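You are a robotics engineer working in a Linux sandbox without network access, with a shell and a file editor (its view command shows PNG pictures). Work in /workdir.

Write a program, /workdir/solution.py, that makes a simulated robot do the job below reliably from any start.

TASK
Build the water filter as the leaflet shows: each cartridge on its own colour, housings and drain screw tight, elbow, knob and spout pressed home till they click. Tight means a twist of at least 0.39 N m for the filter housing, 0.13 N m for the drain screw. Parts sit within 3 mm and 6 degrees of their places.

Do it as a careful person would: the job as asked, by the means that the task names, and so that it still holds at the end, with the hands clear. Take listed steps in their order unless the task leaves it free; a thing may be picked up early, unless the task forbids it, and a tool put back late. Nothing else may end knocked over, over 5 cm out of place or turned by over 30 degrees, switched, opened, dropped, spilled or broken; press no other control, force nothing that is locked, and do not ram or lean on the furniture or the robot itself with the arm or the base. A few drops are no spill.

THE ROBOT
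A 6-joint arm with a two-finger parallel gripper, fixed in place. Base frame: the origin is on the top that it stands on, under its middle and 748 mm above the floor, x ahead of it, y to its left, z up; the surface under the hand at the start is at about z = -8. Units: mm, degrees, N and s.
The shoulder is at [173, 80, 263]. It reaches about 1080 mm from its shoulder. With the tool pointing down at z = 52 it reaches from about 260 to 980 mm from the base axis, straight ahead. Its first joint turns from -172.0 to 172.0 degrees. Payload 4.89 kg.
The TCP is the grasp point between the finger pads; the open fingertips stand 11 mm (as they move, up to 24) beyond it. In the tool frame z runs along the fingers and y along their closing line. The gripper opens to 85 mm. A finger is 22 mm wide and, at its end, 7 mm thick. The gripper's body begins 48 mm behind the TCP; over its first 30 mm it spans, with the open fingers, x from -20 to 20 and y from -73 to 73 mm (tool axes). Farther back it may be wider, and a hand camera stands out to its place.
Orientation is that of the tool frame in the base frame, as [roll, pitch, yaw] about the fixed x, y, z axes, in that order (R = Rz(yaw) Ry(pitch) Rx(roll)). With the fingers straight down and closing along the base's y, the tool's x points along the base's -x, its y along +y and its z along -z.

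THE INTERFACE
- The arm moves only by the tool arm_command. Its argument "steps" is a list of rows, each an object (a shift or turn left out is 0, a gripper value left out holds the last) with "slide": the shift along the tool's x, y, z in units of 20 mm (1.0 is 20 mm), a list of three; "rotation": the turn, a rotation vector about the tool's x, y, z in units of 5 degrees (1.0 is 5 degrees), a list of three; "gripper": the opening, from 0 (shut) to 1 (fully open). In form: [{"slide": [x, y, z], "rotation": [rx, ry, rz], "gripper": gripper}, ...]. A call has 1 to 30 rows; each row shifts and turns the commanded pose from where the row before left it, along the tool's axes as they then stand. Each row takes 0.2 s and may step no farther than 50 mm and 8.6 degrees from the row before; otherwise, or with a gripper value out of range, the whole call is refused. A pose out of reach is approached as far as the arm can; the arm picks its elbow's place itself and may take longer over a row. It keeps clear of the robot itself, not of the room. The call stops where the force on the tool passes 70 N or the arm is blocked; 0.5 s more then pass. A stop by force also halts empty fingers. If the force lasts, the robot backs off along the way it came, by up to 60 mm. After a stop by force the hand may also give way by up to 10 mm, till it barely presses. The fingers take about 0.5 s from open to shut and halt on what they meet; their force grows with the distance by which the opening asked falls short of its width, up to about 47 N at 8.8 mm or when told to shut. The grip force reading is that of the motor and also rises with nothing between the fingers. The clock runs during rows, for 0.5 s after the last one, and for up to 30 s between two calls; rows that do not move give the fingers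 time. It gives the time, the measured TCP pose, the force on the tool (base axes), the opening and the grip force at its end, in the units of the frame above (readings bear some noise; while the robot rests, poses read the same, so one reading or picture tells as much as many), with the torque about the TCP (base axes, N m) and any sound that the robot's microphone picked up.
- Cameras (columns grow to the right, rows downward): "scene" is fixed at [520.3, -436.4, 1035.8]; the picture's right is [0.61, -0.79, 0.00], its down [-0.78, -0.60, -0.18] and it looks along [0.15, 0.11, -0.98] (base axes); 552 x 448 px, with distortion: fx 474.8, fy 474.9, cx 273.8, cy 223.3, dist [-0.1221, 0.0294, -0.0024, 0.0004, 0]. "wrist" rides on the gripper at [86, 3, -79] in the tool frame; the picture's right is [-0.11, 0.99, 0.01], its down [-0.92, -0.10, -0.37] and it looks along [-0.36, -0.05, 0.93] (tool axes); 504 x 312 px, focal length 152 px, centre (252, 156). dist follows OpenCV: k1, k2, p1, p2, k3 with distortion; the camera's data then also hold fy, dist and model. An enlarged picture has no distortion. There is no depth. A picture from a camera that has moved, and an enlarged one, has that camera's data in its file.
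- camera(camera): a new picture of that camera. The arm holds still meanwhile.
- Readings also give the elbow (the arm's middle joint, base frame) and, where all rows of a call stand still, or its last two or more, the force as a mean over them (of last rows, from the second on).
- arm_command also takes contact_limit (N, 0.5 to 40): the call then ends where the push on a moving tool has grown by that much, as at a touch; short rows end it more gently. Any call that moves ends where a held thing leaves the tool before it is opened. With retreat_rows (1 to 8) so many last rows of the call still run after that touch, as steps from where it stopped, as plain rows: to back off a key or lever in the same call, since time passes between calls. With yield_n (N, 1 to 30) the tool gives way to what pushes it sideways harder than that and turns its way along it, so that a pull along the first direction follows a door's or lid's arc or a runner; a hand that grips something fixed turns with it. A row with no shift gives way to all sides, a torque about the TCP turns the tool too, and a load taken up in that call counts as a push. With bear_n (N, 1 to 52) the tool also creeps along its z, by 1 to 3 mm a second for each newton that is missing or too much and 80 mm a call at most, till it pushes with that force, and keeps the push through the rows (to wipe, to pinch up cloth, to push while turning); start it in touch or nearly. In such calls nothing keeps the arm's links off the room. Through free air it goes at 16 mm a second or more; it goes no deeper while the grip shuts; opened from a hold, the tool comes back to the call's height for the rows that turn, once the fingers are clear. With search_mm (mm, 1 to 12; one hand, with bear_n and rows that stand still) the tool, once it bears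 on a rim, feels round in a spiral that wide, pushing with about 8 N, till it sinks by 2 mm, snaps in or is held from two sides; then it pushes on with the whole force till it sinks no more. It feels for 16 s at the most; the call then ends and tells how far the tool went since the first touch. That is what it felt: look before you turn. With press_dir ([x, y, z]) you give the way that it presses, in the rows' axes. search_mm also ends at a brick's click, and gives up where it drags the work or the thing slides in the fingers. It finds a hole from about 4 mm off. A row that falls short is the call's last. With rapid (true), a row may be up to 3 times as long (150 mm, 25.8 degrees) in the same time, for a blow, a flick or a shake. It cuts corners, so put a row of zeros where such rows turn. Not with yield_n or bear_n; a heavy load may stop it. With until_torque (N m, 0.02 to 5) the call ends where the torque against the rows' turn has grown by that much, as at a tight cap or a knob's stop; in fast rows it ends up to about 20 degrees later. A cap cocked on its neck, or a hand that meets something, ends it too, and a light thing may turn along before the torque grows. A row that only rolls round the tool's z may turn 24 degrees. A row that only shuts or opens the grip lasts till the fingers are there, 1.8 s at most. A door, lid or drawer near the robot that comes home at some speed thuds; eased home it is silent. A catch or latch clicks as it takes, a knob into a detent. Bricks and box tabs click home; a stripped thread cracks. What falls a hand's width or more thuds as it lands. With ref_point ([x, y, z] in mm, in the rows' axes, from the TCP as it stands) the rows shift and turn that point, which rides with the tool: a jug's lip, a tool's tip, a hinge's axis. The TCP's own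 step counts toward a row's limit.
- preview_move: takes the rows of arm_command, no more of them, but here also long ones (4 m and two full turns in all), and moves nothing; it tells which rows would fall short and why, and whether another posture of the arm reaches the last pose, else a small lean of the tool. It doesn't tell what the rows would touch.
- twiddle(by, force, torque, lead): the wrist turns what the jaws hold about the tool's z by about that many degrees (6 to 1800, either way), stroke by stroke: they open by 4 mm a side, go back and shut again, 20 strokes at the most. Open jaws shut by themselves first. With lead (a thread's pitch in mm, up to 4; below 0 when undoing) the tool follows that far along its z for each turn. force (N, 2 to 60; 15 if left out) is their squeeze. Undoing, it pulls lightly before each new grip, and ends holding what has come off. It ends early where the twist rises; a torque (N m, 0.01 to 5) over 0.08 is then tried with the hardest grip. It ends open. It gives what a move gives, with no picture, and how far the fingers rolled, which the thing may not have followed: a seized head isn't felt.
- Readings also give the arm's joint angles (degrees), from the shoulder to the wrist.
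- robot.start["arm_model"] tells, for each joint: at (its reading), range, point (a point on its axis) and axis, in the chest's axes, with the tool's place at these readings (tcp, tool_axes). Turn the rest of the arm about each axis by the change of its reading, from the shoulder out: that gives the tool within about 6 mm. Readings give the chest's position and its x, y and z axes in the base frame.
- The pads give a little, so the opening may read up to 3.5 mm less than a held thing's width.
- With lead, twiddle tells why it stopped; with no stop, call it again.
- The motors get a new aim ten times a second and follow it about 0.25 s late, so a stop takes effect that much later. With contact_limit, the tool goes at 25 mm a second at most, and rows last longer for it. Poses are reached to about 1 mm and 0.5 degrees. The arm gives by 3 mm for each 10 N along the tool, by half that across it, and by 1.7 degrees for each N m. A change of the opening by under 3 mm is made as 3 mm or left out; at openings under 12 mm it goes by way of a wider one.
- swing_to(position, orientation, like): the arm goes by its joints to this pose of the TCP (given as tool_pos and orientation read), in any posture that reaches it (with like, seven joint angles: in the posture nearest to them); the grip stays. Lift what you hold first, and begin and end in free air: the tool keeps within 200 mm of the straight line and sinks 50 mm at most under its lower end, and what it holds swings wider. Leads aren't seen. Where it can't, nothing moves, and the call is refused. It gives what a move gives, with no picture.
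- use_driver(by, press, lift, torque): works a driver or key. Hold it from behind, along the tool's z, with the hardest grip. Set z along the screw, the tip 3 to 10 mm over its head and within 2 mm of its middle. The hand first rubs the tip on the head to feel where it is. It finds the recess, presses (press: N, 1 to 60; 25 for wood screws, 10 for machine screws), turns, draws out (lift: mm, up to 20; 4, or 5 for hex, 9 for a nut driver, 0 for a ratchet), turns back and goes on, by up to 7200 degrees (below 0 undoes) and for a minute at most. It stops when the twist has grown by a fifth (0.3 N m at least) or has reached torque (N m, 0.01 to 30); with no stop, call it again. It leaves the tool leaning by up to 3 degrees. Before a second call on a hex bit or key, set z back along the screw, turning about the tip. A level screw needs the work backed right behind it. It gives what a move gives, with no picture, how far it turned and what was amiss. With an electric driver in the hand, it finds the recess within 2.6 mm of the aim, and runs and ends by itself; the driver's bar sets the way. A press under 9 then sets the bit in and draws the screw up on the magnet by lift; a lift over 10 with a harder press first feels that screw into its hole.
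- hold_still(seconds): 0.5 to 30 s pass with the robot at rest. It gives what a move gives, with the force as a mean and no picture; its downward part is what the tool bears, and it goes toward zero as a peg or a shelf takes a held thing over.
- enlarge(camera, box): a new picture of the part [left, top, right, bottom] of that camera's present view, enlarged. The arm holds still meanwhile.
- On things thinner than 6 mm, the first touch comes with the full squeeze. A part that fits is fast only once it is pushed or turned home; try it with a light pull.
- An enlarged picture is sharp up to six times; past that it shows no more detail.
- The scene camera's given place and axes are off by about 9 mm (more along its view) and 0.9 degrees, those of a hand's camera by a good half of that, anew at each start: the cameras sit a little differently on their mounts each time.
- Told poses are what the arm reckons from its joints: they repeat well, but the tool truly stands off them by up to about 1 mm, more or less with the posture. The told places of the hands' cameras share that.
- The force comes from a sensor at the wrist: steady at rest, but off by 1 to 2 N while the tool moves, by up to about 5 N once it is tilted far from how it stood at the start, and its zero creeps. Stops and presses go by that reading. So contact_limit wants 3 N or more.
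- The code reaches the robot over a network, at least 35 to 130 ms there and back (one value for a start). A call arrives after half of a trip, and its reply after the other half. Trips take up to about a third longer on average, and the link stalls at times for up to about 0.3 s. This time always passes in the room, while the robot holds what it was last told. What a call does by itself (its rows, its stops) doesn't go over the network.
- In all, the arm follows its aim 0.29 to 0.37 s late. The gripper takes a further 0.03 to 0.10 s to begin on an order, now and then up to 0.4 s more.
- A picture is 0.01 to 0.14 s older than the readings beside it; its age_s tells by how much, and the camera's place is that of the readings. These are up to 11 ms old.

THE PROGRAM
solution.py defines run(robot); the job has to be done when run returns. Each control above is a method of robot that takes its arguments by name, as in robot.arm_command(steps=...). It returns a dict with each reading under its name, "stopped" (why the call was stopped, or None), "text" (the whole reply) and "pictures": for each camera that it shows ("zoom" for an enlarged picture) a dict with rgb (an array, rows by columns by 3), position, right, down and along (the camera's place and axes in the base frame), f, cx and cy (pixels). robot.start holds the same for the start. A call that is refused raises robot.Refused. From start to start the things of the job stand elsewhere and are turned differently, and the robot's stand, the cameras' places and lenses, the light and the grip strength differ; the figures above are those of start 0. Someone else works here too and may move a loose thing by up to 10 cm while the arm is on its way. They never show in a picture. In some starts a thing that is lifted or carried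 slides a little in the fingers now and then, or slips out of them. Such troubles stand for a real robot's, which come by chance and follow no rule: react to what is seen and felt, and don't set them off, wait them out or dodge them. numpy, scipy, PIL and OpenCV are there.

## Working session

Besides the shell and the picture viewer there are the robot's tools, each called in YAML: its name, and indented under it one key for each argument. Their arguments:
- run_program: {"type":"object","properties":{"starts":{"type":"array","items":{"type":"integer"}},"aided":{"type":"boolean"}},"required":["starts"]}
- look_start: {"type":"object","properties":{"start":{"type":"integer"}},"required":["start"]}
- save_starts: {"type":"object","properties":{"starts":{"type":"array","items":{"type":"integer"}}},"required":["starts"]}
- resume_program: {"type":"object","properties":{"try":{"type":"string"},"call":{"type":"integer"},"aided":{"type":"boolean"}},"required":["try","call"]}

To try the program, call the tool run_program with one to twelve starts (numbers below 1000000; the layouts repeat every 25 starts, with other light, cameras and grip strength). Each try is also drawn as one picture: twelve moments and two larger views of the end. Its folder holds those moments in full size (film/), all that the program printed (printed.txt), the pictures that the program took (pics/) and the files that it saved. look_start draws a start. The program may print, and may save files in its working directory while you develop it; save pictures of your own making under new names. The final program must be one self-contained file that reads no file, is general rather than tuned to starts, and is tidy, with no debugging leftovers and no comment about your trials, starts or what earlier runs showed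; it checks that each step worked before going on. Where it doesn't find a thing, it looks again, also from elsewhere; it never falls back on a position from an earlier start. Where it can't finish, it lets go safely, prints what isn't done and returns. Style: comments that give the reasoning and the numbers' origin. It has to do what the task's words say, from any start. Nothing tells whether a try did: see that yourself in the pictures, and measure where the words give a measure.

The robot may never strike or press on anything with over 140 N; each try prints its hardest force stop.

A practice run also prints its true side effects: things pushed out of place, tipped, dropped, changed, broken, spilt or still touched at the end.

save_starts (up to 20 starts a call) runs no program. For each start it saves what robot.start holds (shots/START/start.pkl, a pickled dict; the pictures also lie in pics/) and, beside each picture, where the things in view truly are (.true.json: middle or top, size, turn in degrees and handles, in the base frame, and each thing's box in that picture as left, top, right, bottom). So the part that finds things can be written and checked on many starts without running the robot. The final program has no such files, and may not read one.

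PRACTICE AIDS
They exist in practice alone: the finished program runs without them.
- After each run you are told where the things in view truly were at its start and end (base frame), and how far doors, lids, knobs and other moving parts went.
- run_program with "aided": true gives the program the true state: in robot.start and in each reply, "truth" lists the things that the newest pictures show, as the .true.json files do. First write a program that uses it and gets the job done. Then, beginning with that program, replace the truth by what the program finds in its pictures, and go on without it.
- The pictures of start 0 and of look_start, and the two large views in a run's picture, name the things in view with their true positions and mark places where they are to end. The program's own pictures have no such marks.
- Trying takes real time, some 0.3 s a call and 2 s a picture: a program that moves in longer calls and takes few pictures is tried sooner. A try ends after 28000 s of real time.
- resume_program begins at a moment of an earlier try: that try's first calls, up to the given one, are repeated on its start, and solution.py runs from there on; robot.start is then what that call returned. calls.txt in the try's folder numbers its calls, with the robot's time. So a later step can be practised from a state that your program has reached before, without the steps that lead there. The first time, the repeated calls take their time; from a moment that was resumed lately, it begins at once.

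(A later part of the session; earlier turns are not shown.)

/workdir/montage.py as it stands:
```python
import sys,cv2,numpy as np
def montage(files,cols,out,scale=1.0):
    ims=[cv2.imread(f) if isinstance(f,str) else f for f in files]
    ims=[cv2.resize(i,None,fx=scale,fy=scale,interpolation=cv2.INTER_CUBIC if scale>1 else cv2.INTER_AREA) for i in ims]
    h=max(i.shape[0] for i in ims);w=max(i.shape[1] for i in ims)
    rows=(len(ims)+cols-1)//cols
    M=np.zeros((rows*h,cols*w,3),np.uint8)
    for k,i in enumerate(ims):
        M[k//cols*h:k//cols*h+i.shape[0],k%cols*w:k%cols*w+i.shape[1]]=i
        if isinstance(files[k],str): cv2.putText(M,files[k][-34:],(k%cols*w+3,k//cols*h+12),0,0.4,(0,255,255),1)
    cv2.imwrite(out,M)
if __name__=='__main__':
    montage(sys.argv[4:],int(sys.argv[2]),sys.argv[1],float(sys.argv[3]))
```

View /workdir/tmp/m1.png

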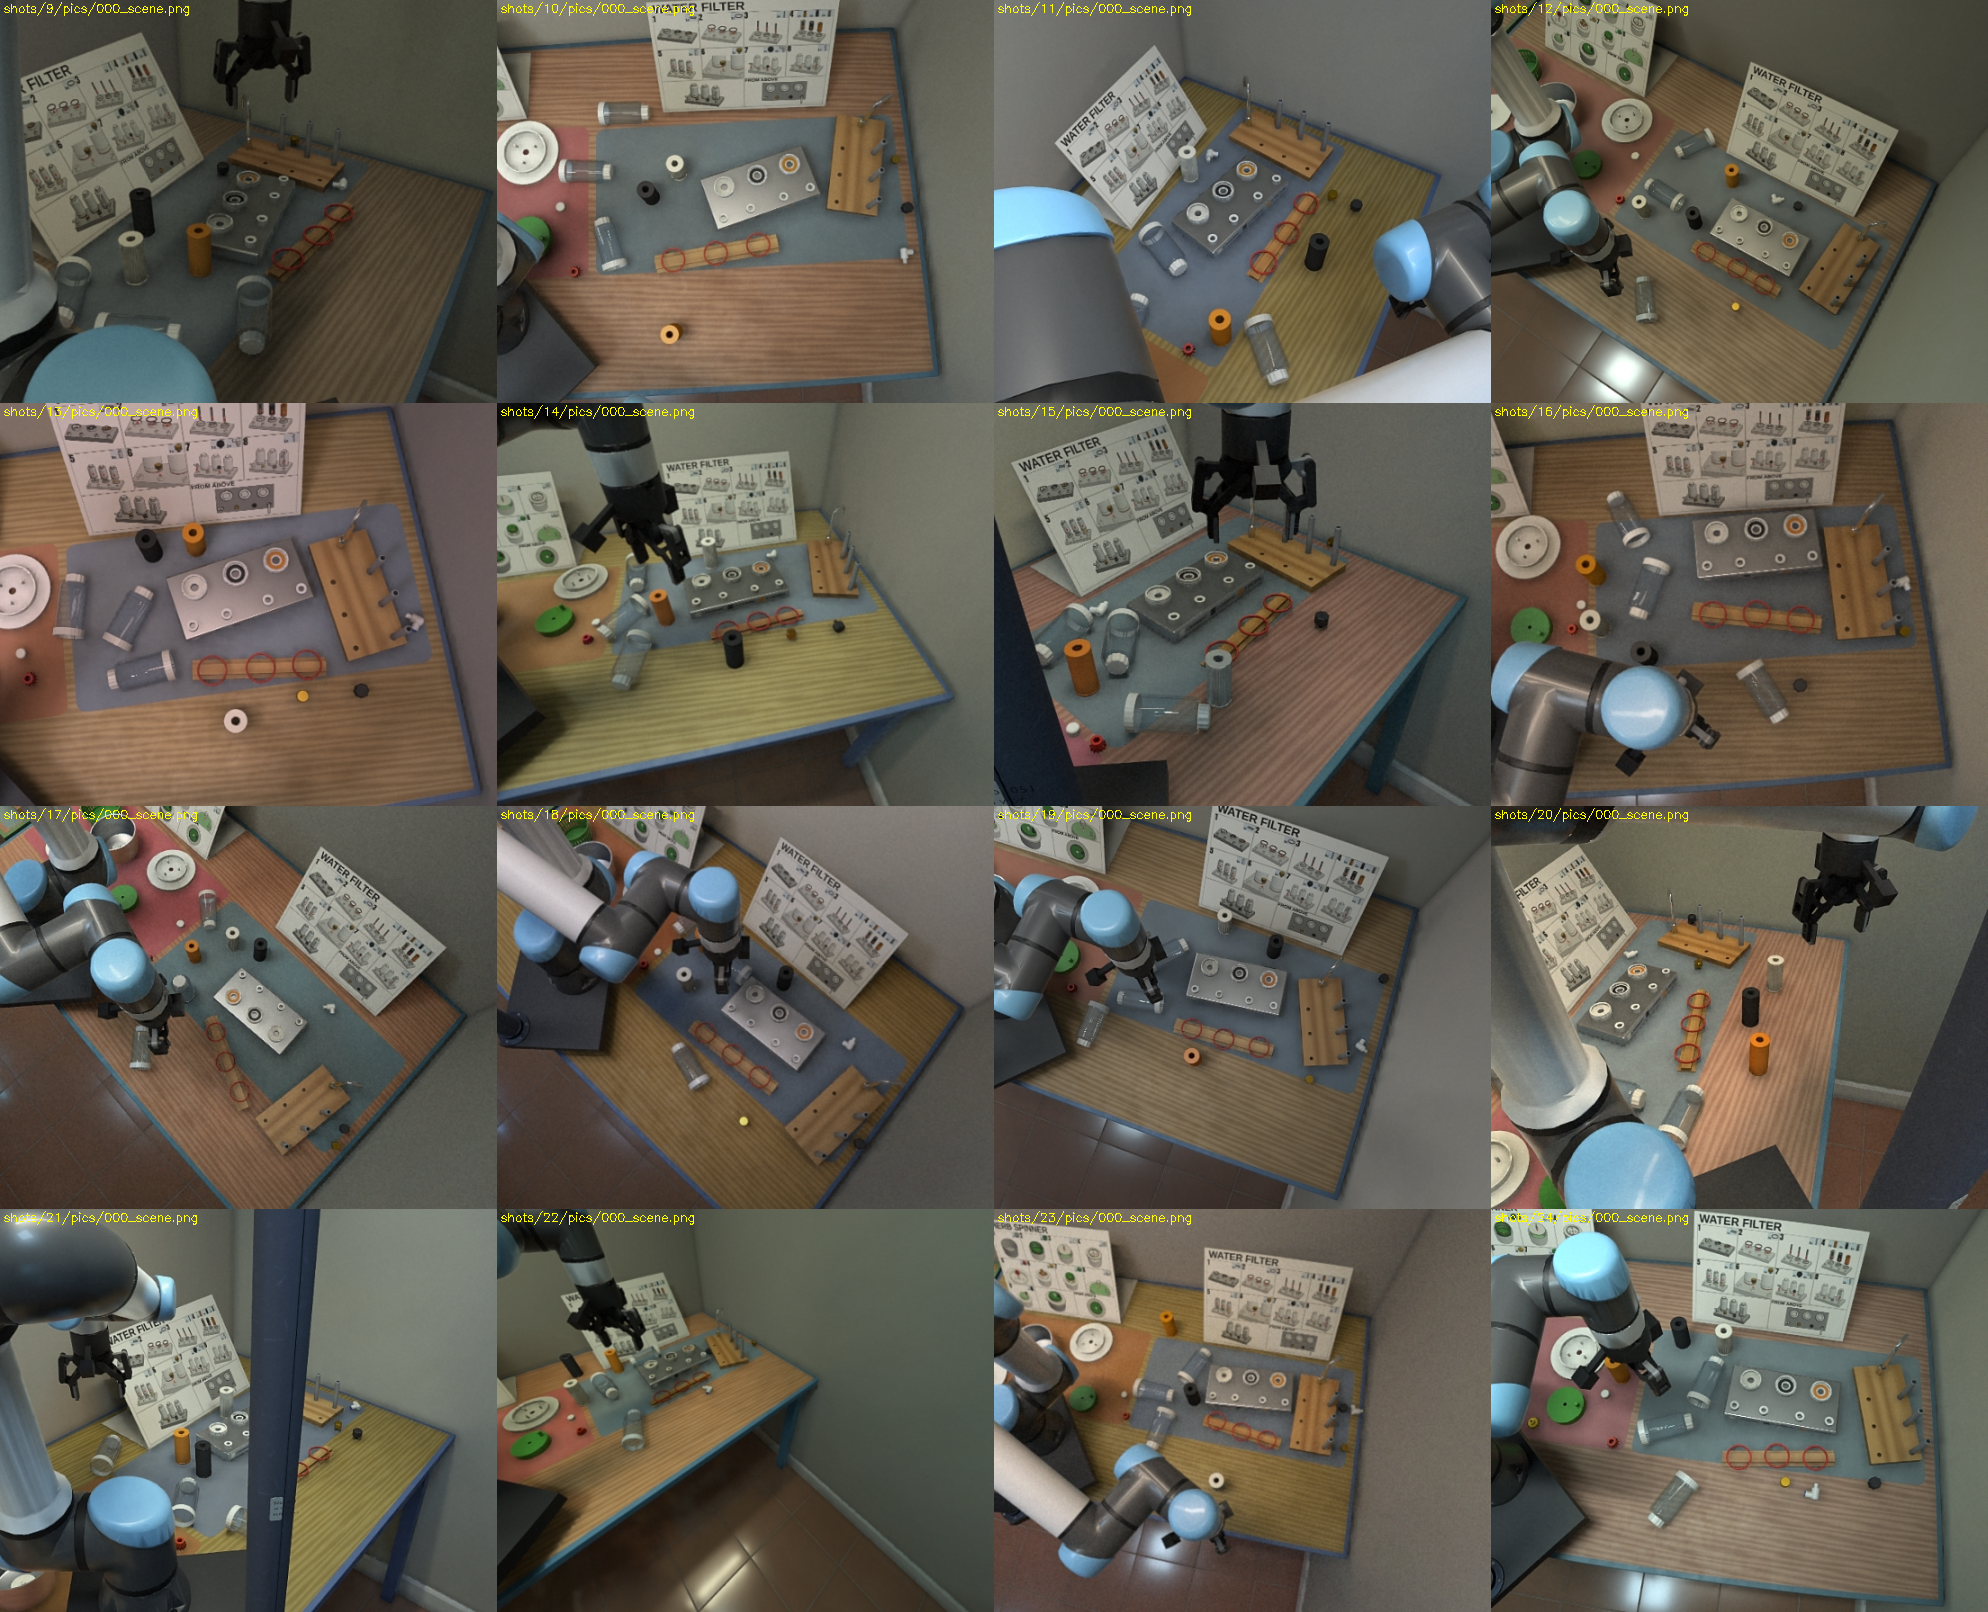

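```bash
cd /workdir && python3 - <<'E'
import json,pickle,collections,numpy as np
D=collections.defaultdict(list)
for s in list(range(28))+[50,75]:
    t=json.load(open(f'shots/{s}/pics/000_scene.true.json'))['things']
    for x in t: D[x['name']].append((s,x))
for n,l in D.items():
    print(n)
    if n in('filter base','inlet elbow','drain screw','flow knob'):
        for s,x in l: print('  ',s,x['centre'],x['size'],x['yaw'],x['tilt'],x['foot_top_z'],'r=%d'%np.hypot(*x['centre'][:2]))
    else:
        c=np.array([x['centre'] for s,x in l]); r=np.hypot(c[:,0],c[:,1])
        print('  ',c.min(0),c.max(0),r.min(),r.max(),set(tuple(x['size']) for s,x in l),set(x['tilt'] for s,x in l))
E
cat > solution.py <<'E'
def run(robot):
    for box in ([205,0,425,130],[210,15,320,70],[310,15,425,70],[210,55,320,125],[305,55,415,125],[225,160,370,255],[365,115,480,285],[215,255,395,365],[180,120,310,250]):
        r=robot.enlarge(camera='scene',box=box)
        print(r['text'],{k:(v if k!='rgb' else v.shape) for k,v in r['pictures']['zoom'].items()})
E
```

```text
filter base
   0 [732.0, -354.0, 17.0] [283.0, 141.0, 50.0] -43.0 0 [-8.0, 42.0] r=813
   1 [727.0, -232.0, 25.0] [289.0, 145.0, 51.0] -44.0 0 [-1.0, 51.0] r=763
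   2 [689.0, -343.0, 18.0] [285.0, 142.0, 51.0] -36.0 0 [-7.0, 43.0] r=769
   3 [689.0, -191.0, 23.0] [286.0, 143.0, 51.0] 125.0 0 [-3.0, 48.0] r=714
   4 [629.0, -283.0, 17.0] [281.0, 140.0, 50.0] -48.0 0 [-8.0, 42.0] r=689
   5 [661.0, -167.0, 21.0] [263.0, 132.0, 47.0] -38.0 0 [-3.0, 44.0] r=681
   6 [659.0, -181.0, 18.0] [284.0, 142.0, 50.0] -36.0 0 [-7.0, 44.0] r=683
   7 [674.0, -119.0, 18.0] [280.0, 140.0, 50.0] 130.0 0 [-7.0, 43.0] r=684
   8 [613.0, -139.0, 21.0] [252.0, 126.0, 45.0] 158.0 0 [-2.0, 43.0] r=628
   9 [636.0, -275.0, 14.0] [259.0, 130.0, 46.0] -37.0 0 [-9.0, 37.0] r=692
   10 [666.0, -172.0, 20.0] [252.0, 126.0, 45.0] -24.0 0 [-2.0, 43.0] r=687
   11 [754.0, -206.0, 20.0] [290.0, 145.0, 52.0] -52.0 0 [-6.0, 46.0] r=781
   12 [664.0, -227.0, 13.0] [251.0, 126.0, 45.0] -41.0 0 [-9.0, 36.0] r=701
   13 [685.0, -89.0, 15.0] [273.0, 136.0, 48.0] -28.0 0 [-9.0, 39.0] r=690
   14 [668.0, -236.0, 18.0] [283.0, 141.0, 50.0] -36.0 0 [-7.0, 43.0] r=708
   15 [635.0, -273.0, 16.0] [280.0, 140.0, 50.0] -46.0 0 [-9.0, 41.0] r=691
   16 [746.0, -240.0, 25.0] [284.0, 142.0, 50.0] -47.0 0 [0.0, 50.0] r=783
   17 [597.0, -259.0, 16.0] [251.0, 125.0, 45.0] 134.0 0 [-6.0, 38.0] r=650
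   18 [587.0, -109.0, 22.0] [264.0, 132.0, 47.0] -38.0 0 [-2.0, 45.0] r=597
   19 [617.0, -218.0, 15.0] [257.0, 129.0, 46.0] -38.0 0 [-8.0, 37.0] r=654
   20 [689.0, -111.0, 21.0] [258.0, 129.0, 46.0] -46.0 0 [-2.0, 43.0] r=697
   21 [683.0, -261.0, 14.0] [263.0, 131.0, 47.0] -53.0 0 [-9.0, 38.0] r=731
   22 [734.0, -202.0, 21.0] [278.0, 139.0, 49.0] -38.0 0 [-4.0, 46.0] r=761
   23 [700.0, -149.0, 21.0] [284.0, 142.0, 50.0] -35.0 0 [-4.0, 46.0] r=715
   24 [672.0, -302.0, 22.0] [278.0, 139.0, 49.0] -54.0 0 [-2.0, 47.0] r=736
   25 [732.0, -354.0, 17.0] [283.0, 141.0, 50.0] -43.0 0 [-8.0, 42.0] r=813
   26 [727.0, -232.0, 25.0] [289.0, 145.0, 51.0] -44.0 0 [-1.0, 51.0] r=763
   27 [689.0, -344.0, 18.0] [285.0, 142.0, 51.0] -36.0 0 [-7.0, 43.0] r=770
   50 [732.0, -354.0, 17.0] [283.0, 141.0, 50.0] -43.0 0 [-8.0, 42.0] r=813
   75 [732.0, -354.0, 17.0] [283.0, 141.0, 50.0] -43.0 0 [-8.0, 42.0] r=813
seal ring
   [ 405. -532.    6.] [ 719. -142.   16.] 429.17245950783 885.600361336873 {(61.0, 61.0, 5.0), (60.0, 60.0, 5.0), (56.0, 56.0, 5.0), (62.0, 62.0, 5.0), (54.0, 54.0, 5.0), (57.0, 57.0, 5.0), (55.0, 55.0, 5.0), (58.0, 58.0, 5.0)} {0}
core tube
   [ 626. -714.   45.] [ 997. -262.   61.] 830.0096384982526 1099.997272723892 {(13.0, 13.0, 104.0), (13.0, 13.0, 103.0), (15.0, 15.0, 115.0), (14.0, 14.0, 113.0), (13.0, 13.0, 100.0), (14.0, 14.0, 110.0), (13.0, 13.0, 99.0), (14.0, 14.0, 115.0), (13.0, 13.0, 102.0), (14.0, 14.0, 112.0), (13.0, 13.0, 105.0), (14.0, 14.0, 108.0), (14.0, 14.0, 111.0)} {0}
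sediment cartridge
   [ 345. -458.   34.] [876.  47.  49.] 347.0129680573912 883.2581729030306 {(38.0, 38.0, 88.0), (43.0, 43.0, 99.0), (39.0, 39.0, 90.0), (42.0, 42.0, 97.0), (37.0, 37.0, 86.0), (41.0, 41.0, 95.0), (40.0, 40.0, 93.0), (42.0, 42.0, 96.0), (42.0, 42.0, 95.0)} {0}
carbon cartridge
   [ 287. -493.   34.] [751. 192.  49.] 418.8006685763527 770.668540943511 {(38.0, 38.0, 88.0), (43.0, 43.0, 99.0), (39.0, 39.0, 90.0), (42.0, 42.0, 97.0), (37.0, 37.0, 86.0), (41.0, 41.0, 95.0), (40.0, 40.0, 93.0), (42.0, 42.0, 96.0), (42.0, 42.0, 95.0)} {0}
resin cartridge
   [ 301. -390.   34.] [780. 192.  49.] 396.05681410625925 814.9208550528082 {(38.0, 38.0, 88.0), (43.0, 43.0, 99.0), (39.0, 39.0, 90.0), (42.0, 42.0, 97.0), (37.0, 37.0, 86.0), (41.0, 41.0, 95.0), (40.0, 40.0, 93.0), (42.0, 42.0, 96.0), (42.0, 42.0, 95.0)} {0}
filter housing
   [ 215. -449.   17.] [807. 207.  51.] 264.46360808247323 835.9264321697215 {(61.0, 61.0, 133.0), (56.0, 56.0, 121.0), (60.0, 60.0, 130.0), (57.0, 57.0, 125.0), (54.0, 54.0, 118.0), (55.0, 55.0, 119.0), (53.0, 53.0, 116.0), (59.0, 59.0, 129.0), (55.0, 55.0, 121.0), (60.0, 60.0, 131.0), (53.0, 53.0, 115.0), (59.0, 59.0, 128.0)} {0, 90}
inlet elbow
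   0 [666.0, -592.0, 0.0] [34.0, 18.0, 40.0] 105.0 90 [-11.0, 11.0] r=891
   1 [720.0, -548.0, 8.0] [35.0, 19.0, 41.0] 25.0 90 [-3.0, 19.0] r=904
   2 [594.0, -568.0, 1.0] [34.0, 18.0, 40.0] -88.0 90 [-10.0, 12.0] r=821
   3 [897.0, -520.0, 5.0] [35.0, 18.0, 40.0] 61.0 90 [-5.0, 16.0] r=1036
   4 [924.0, -505.0, 1.0] [34.0, 18.0, 39.0] -78.0 90 [-10.0, 12.0] r=1052
   5 [844.0, -229.0, 5.0] [32.0, 17.0, 37.0] 99.0 90 [-5.0, 15.0] r=874
   6 [823.0, -159.0, 2.0] [34.0, 18.0, 40.0] -14.0 90 [-9.0, 13.0] r=838
   7 [980.0, -324.0, 2.0] [34.0, 18.0, 39.0] -110.0 90 [-9.0, 12.0] r=1032
   8 [687.0, -40.0, 6.0] [31.0, 16.0, 35.0] 72.0 90 [-4.0, 16.0] r=688
   9 [690.0, -505.0, -1.0] [31.0, 17.0, 36.0] -124.0 90 [-11.0, 9.0] r=855
   10 [799.0, -519.0, 5.0] [30.0, 16.0, 35.0] 137.0 90 [-4.0, 15.0] r=952
   11 [929.0, -182.0, 3.0] [35.0, 19.0, 41.0] 72.0 90 [-8.0, 14.0] r=946
   12 [739.0, -120.0, -1.0] [30.0, 16.0, 35.0] -86.0 90 [-11.0, 8.0] r=748
   13 [874.0, -395.0, -1.0] [33.0, 18.0, 38.0] 16.0 90 [-11.0, 9.0] r=959
   14 [871.0, -225.0, 1.0] [34.0, 18.0, 40.0] -63.0 90 [-10.0, 12.0] r=899
   15 [606.0, -66.0, 0.0] [34.0, 18.0, 39.0] -109.0 90 [-11.0, 10.0] r=609
   16 [870.0, -564.0, 8.0] [34.0, 18.0, 40.0] 59.0 90 [-3.0, 19.0] r=1036
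   17 [795.0, -268.0, 1.0] [30.0, 16.0, 35.0] 88.0 90 [-8.0, 11.0] r=838
   18 [794.0, -157.0, 6.0] [32.0, 17.0, 37.0] -34.0 90 [-4.0, 16.0] r=809
   19 [853.0, -516.0, -1.0] [31.0, 17.0, 36.0] -156.0 90 [-10.0, 9.0] r=996
   20 [897.0, -162.0, 5.0] [31.0, 17.0, 36.0] -160.0 90 [-4.0, 15.0] r=911
   21 [780.0, -616.0, -1.0] [32.0, 17.0, 37.0] -86.0 90 [-11.0, 9.0] r=993
   22 [620.0, -379.0, 4.0] [34.0, 18.0, 39.0] -6.0 90 [-7.0, 15.0] r=726
   23 [977.0, -382.0, 4.0] [34.0, 18.0, 40.0] -115.0 90 [-7.0, 15.0] r=1049
   24 [557.0, -506.0, 6.0] [34.0, 18.0, 39.0] -56.0 90 [-5.0, 16.0] r=752
   25 [663.0, -591.0, 0.0] [34.0, 18.0, 40.0] 104.0 90 [-11.0, 11.0] r=888
   26 [719.0, -548.0, 8.0] [35.0, 19.0, 41.0] 26.0 90 [-3.0, 19.0] r=904
   27 [594.0, -566.0, 1.0] [34.0, 18.0, 40.0] -87.0 90 [-10.0, 12.0] r=820
   50 [671.0, -593.0, 2.0] [34.0, 18.0, 40.0] 65.0 48 [-24.0, 28.0] r=895
   75 [664.0, -588.0, 0.0] [34.0, 18.0, 40.0] 108.0 90 [-11.0, 11.0] r=886
drain screw
   0 [491.0, -467.0, 5.0] [23.0, 23.0, 27.0] -41.0 0 [-8.0, 19.0] r=677
   1 [590.0, -468.0, 13.0] [24.0, 24.0, 28.0] 108.0 0 [-1.0, 27.0] r=753
   2 [872.0, -339.0, 6.0] [23.0, 23.0, 27.0] 165.0 0 [-7.0, 20.0] r=935
   3 [510.0, -438.0, 11.0] [24.0, 24.0, 28.0] -41.0 0 [-3.0, 24.0] r=672
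   4 [704.0, -443.0, 6.0] [23.0, 23.0, 27.0] 127.0 0 [-8.0, 19.0] r=831
   5 [796.0, -130.0, 10.0] [22.0, 22.0, 25.0] -18.0 0 [-3.0, 23.0] r=806
   6 [456.0, -274.0, 7.0] [23.0, 23.0, 27.0] -13.0 0 [-7.0, 20.0] r=531
   7 [915.0, -368.0, 7.0] [23.0, 23.0, 27.0] -141.0 0 [-7.0, 20.0] r=986
   8 [778.0, -89.0, 11.0] [21.0, 21.0, 24.0] -173.0 0 [-2.0, 23.0] r=783
   9 [891.0, -484.0, 4.0] [21.0, 21.0, 25.0] 166.0 0 [-9.0, 16.0] r=1013
   10 [944.0, -345.0, 10.0] [21.0, 21.0, 24.0] 141.0 0 [-2.0, 22.0] r=1005
   11 [730.0, -468.0, 8.0] [24.0, 24.0, 28.0] -41.0 0 [-6.0, 22.0] r=867
   12 [562.0, -405.0, 3.0] [21.0, 21.0, 24.0] 92.0 0 [-9.0, 15.0] r=692
   13 [608.0, -324.0, 4.0] [22.0, 22.0, 26.0] -45.0 0 [-9.0, 17.0] r=688
   14 [618.0, -457.0, 6.0] [23.0, 23.0, 27.0] 151.0 0 [-8.0, 20.0] r=768
   15 [820.0, -611.0, 2.0] [23.0, 23.0, 27.0] 35.0 90 [-9.0, 14.0] r=1022
   16 [778.0, -622.0, 13.0] [23.0, 23.0, 27.0] -180.0 0 [0.0, 27.0] r=996
   17 [761.0, -636.0, 6.0] [21.0, 21.0, 24.0] -76.0 5 [-7.0, 19.0] r=991
   18 [515.0, -371.0, 11.0] [22.0, 22.0, 25.0] 88.0 0 [-2.0, 23.0] r=634
   19 [677.0, -532.0, 4.0] [21.0, 21.0, 25.0] 115.0 0 [-8.0, 16.0] r=861
   20 [760.0, -314.0, 10.0] [21.0, 21.0, 25.0] 57.0 0 [-2.0, 22.0] r=822
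   21 [667.0, -528.0, 4.0] [22.0, 22.0, 25.0] 167.0 0 [-9.0, 16.0] r=850
   22 [965.0, -499.0, 9.0] [23.0, 23.0, 27.0] -78.0 5 [-5.0, 24.0] r=1086
   23 [862.0, -473.0, 9.0] [23.0, 23.0, 27.0] -98.0 0 [-4.0, 23.0] r=983
   24 [524.0, -448.0, 11.0] [23.0, 23.0, 27.0] 41.0 0 [-3.0, 24.0] r=689
   25 [491.0, -467.0, 5.0] [23.0, 23.0, 27.0] -41.0 0 [-8.0, 19.0] r=677
   26 [590.0, -468.0, 13.0] [24.0, 24.0, 28.0] 108.0 0 [-1.0, 27.0] r=753
   27 [872.0, -339.0, 6.0] [23.0, 23.0, 27.0] 165.0 0 [-7.0, 20.0] r=935
   50 [491.0, -467.0, 5.0] [23.0, 23.0, 27.0] -41.0 0 [-8.0, 19.0] r=677
   75 [491.0, -467.0, 5.0] [23.0, 23.0, 27.0] -41.0 0 [-8.0, 19.0] r=677
flow knob
   0 [593.0, -673.0, 7.0] [28.0, 28.0, 31.0] 101.0 0 [-8.0, 23.0] r=896
   1 [521.0, -503.0, 15.0] [29.0, 29.0, 32.0] -67.0 0 [-1.0, 31.0] r=724
   2 [833.0, -447.0, 7.0] [29.0, 29.0, 32.0] 52.0 90 [-12.0, 26.0] r=945
   3 [844.0, -521.0, 13.0] [29.0, 29.0, 32.0] 141.0 0 [-3.0, 29.0] r=991
   4 [650.0, -659.0, 8.0] [28.0, 28.0, 31.0] -139.0 0 [-8.0, 23.0] r=925
   5 [983.0, -367.0, 12.0] [26.0, 26.0, 29.0] -151.0 0 [-3.0, 26.0] r=1049
   6 [768.0, -463.0, 7.0] [28.0, 28.0, 32.0] -124.0 90 [-12.0, 27.0] r=896
   7 [729.0, -433.0, 8.0] [28.0, 28.0, 31.0] 9.0 0 [-7.0, 24.0] r=847
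   8 [627.0, -498.0, 12.0] [25.0, 25.0, 28.0] 3.0 0 [-2.0, 26.0] r=800
   9 [810.0, -277.0, 6.0] [26.0, 26.0, 29.0] 141.0 0 [-9.0, 20.0] r=856
   10 [877.0, -442.0, 12.0] [25.0, 25.0, 28.0] -164.0 4 [-3.0, 27.0] r=982
   11 [686.0, -516.0, 10.0] [29.0, 29.0, 32.0] 37.0 0 [-6.0, 26.0] r=858
   12 [788.0, -159.0, 5.0] [25.0, 25.0, 28.0] 153.0 0 [-9.0, 19.0] r=803
   13 [693.0, -402.0, 6.0] [27.0, 27.0, 30.0] -113.0 0 [-9.0, 21.0] r=801
   14 [716.0, -539.0, 7.0] [28.0, 28.0, 31.0] 143.0 90 [-13.0, 27.0] r=896
   15 [516.0, -512.0, 7.0] [28.0, 28.0, 31.0] -69.0 0 [-9.0, 22.0] r=726
   16 [543.0, -501.0, 15.0] [28.0, 28.0, 32.0] -179.0 0 [0.0, 31.0] r=738
   17 [789.0, -597.0, 8.0] [25.0, 25.0, 28.0] 122.0 0 [-6.0, 22.0] r=989
   18 [807.0, -421.0, 13.0] [26.0, 26.0, 29.0] -168.0 0 [-2.0, 27.0] r=910
   19 [992.0, -376.0, 6.0] [26.0, 26.0, 29.0] -12.0 0 [-8.0, 20.0] r=1060
   20 [991.0, -379.0, 12.0] [26.0, 26.0, 29.0] -151.0 0 [-3.0, 26.0] r=1061
   21 [618.0, -570.0, 5.0] [26.0, 26.0, 29.0] 42.0 0 [-9.0, 20.0] r=840
   22 [857.0, -310.0, 9.0] [28.0, 28.0, 31.0] 88.0 51 [-13.0, 31.0] r=911
   23 [935.0, -359.0, 11.0] [28.0, 28.0, 32.0] -108.0 0 [-4.0, 27.0] r=1001
   24 [672.0, -598.0, 13.0] [28.0, 28.0, 31.0] 61.0 0 [-3.0, 28.0] r=899
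   25 [593.0, -673.0, 7.0] [28.0, 28.0, 31.0] 101.0 0 [-8.0, 23.0] r=896
   26 [521.0, -503.0, 15.0] [29.0, 29.0, 32.0] -67.0 0 [-1.0, 31.0] r=724
   27 [833.0, -452.0, 8.0] [29.0, 29.0, 32.0] 52.0 90 [-11.0, 26.0] r=947
   50 [593.0, -673.0, 7.0] [28.0, 28.0, 31.0] 101.0 0 [-8.0, 23.0] r=896
   75 [593.0, -673.0, 7.0] [28.0, 28.0, 31.0] 101.0 0 [-8.0, 23.0] r=896
filter spout
   [ 984. -475.   72.] [ 984. -475.   72.] 1092.6486168938302 1092.6486168938302 {(18.0, 66.0, 150.0)} {4}
```

run_program:
  starts: [0]
  aided: true

```text
start 0: the program ran to its end; ended at 1 s after 9 calls; force stops 0; side effects: none; picture: runs/003_start0/film.png
truly, at the start (base frame, mm): filter base middle [732.0, -354.0, 17.0], turned -43.0 degrees; seal ring middle [530.0, -347.0, 7.0], turned 141.0 degrees; core tube middle [856.0, -679.0, 52.0], turned -34.0 degrees; sediment cartridge middle [529.0, -32.0, 40.0], turned -97.0 degrees; seal ring middle [577.0, -432.0, 7.0], turned 115.0 degrees; core tube middle [900.0, -621.0, 52.0], turned 95.0 degrees; carbon cartridge middle [466.0, -232.0, 40.0], turned 50.0 degrees; seal ring middle [634.0, -506.0, 7.0], turned 124.0 degrees; core tube middle [945.0, -563.0, 52.0], turned -8.0 degrees; resin cartridge middle [671.0, -160.0, 40.0], turned -80.0 degrees; filter housing middle [594.0, -202.0, 22.0], turned -141.0 degrees; filter housing middle [360.0, -251.0, 21.0], turned -91.0 degrees; filter housing middle [807.0, -218.0, 22.0], turned 110.0 degrees; inlet elbow middle [666.0, -592.0, 0.0], turned 105.0 degrees; drain screw middle [491.0, -467.0, 5.0], turned -41.0 degrees; flow knob middle [593.0, -673.0, 7.0], turned 101.0 degrees
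truly, at the end (base frame, mm): filter base middle [732.0, -354.0, 17.0], turned -43.0 degrees; seal ring middle [530.0, -347.0, 7.0], turned 141.0 degrees; core tube middle [856.0, -679.0, 52.0], turned -34.0 degrees; sediment cartridge middle [529.0, -32.0, 40.0], turned -97.0 degrees; seal ring middle [577.0, -432.0, 7.0], turned 115.0 degrees; core tube middle [900.0, -621.0, 52.0], turned 95.0 degrees; carbon cartridge middle [466.0, -232.0, 40.0], turned 50.0 degrees; seal ring middle [634.0, -506.0, 7.0], turned 124.0 degrees; core tube middle [945.0, -563.0, 52.0], turned -8.0 degrees; resin cartridge middle [671.0, -160.0, 40.0], turned -80.0 degrees; filter housing middle [594.0, -202.0, 22.0], turned -141.0 degrees; filter housing middle [360.0, -251.0, 21.0], turned -91.0 degrees; filter housing middle [807.0, -218.0, 22.0], turned 110.0 degrees; inlet elbow middle [666.0, -592.0, 0.0], turned 105.0 degrees; drain screw middle [491.0, -467.0, 5.0], turned -41.0 degrees; flow knob middle [593.0, -673.0, 7.0], turned 101.0 degrees
152.1, 'cx': 171.5, 'cy': 596.9, 'age_s': 0.116, 'rgb': (449, 552, 3)}
4.90 times; it has an f, cx and cy of its own {'position': array([ 520.3, -436.4, 1035.8]), 'right': array([ 0.6113, -0.7914,  0.    ]), 'down': array([-0.7778, -0.6009, -0.1842]), 'along': array([ 0.1458,  0.1126, -0.9829]), 'f': 2328.4, 'cx': 320.5, 'cy': 1126.4, 'age_s': 0.092, 'rgb': (449, 552, 3)}
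4.62 times; it has an f, cx and cy of its own {'position': array([ 520.3, -436.4, 1035.8]), 'right': array([ 0.6113, -0.7914,  0.    ]), 'down': array([-0.7778, -0.6009, -0.1842]), 'along': array([ 0.1458,  0.1126, -0.9829]), 'f': 2191.6, 'cx': -169.2, 'cy': 1078.1, 'age_s': 0.122, 'rgb': (449, 552, 3)}
4.94 times; it has an f, cx and cy of its own {'position': array([ 520.3, -436.4, 1035.8]), 'right': array([ 0.6113, -0.7914,  0.    ]), 'down': array([-0.7778, -0.6009, -0.1842]), 'along': array([ 0.1458,  0.1126, -0.9829]), 'f': 2346.7, 'cx': 320.4, 'cy': 890.6, 'age_s': 0.122, 'rgb': (449, 552, 3)}
4.87 times; it has an f, cx and cy of its own {'position': array([ 520.3, -436.4, 1035.8]), 'right': array([ 0.6113, -0.7914,  0.    ]), 'down': array([-0.7778, -0.6009, -0.1842]), 'along': array([ 0.1458,  0.1126, -0.9829]), 'f': 2314.0, 'cx': -152.9, 'cy': 884.5, 'age_s': 0.098, 'rgb': (449, 552, 3)}
3.79 times; it has an f, cx and cy of its own {'position': array([ 520.3, -436.4, 1035.8]), 'right': array([ 0.6113, -0.7914,  0.    ]), 'down': array([-0.7778, -0.6009, -0.1842]), 'along': array([ 0.1458,  0.1126, -0.9829]), 'f': 1797.9, 'cx': 185.2, 'cy': 284.6, 'age_s': 0.098, 'rgb': (449, 552, 3)}
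2.57 times; it has an f, cx and cy of its own {'position': array([ 520.3, -436.4, 1035.8]), 'right': array([ 0.6113, -0.7914,  0.    ]), 'down': array([-0.7778, -0.6009, -0.1842]), 'along': array([ 0.1458,  0.1126, -0.9829]), 'f': 1221.9, 'cx': -114.8, 'cy': 285.7, 'age_s': 0.121, 'rgb': (449, 552, 3)}
3.01 times; it has an f, cx and cy of its own {'position': array([ 520.3, -436.4, 1035.8]), 'right': array([ 0.6113, -0.7914,  0.    ]), 'down': array([-0.7778, -0.6009, -0.1842]), 'along': array([ 0.1458,  0.1126, -0.9829]), 'f': 1429.8, 'cx': 179.5, 'cy': -41.1, 'age_s': 0.117, 'rgb': (449, 552, 3)}
3.43 times; it has an f, cx and cy of its own {'position': array([ 520.3, -436.4, 1035.8]), 'right': array([ 0.6113, -0.7914,  0.    ]), 'down': array([-0.7778, -0.6009, -0.1842]), 'along': array([ 0.1458,  0.1126, -0.9829]), 'f': 1627.2, 'cx': 375.9, 'cy': 357.0, 'age_s': 0.117, 'rgb': (449, 552, 3)}
```

```bash
cd /workdir && ls -R runs/003_start0 | head -70; cat runs/003_start0/calls.txt; python3 montage.py tmp/m1.png 3 1 runs/003_start0/pics/*zoom*.png
```

```text
runs/003_start0:
calls.txt
film
film.png
pics
printed.txt
solution.py

runs/003_start0/film:
00_0s.png
01_0s.png
02_0s.png
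03_0s.png
04_0s.png
05_0s.png
06_1s.png
07_1s.png
08_1s.png
09_1s.png
10_1s.png
11_1s.png

runs/003_start0/pics:
000_scene.json
000_scene.png
000_wrist.json
000_wrist.png
001_zoom.json
001_zoom.png
002_zoom.json
002_zoom.png
003_zoom.json
003_zoom.png
004_zoom.json
004_zoom.png
005_zoom.json
005_zoom.png
006_zoom.json
006_zoom.png
007_zoom.json
007_zoom.png
008_zoom.json
008_zoom.png
009_zoom.json
009_zoom.png
1 0.1 s enlarge
2 0.2 s enlarge
3 0.3 s enlarge
4 0.4 s enlarge
5 0.5 s enlarge
6 0.6 s enlarge
7 0.7 s enlarge
8 0.8 s enlarge
9 0.9 s enlarge
```

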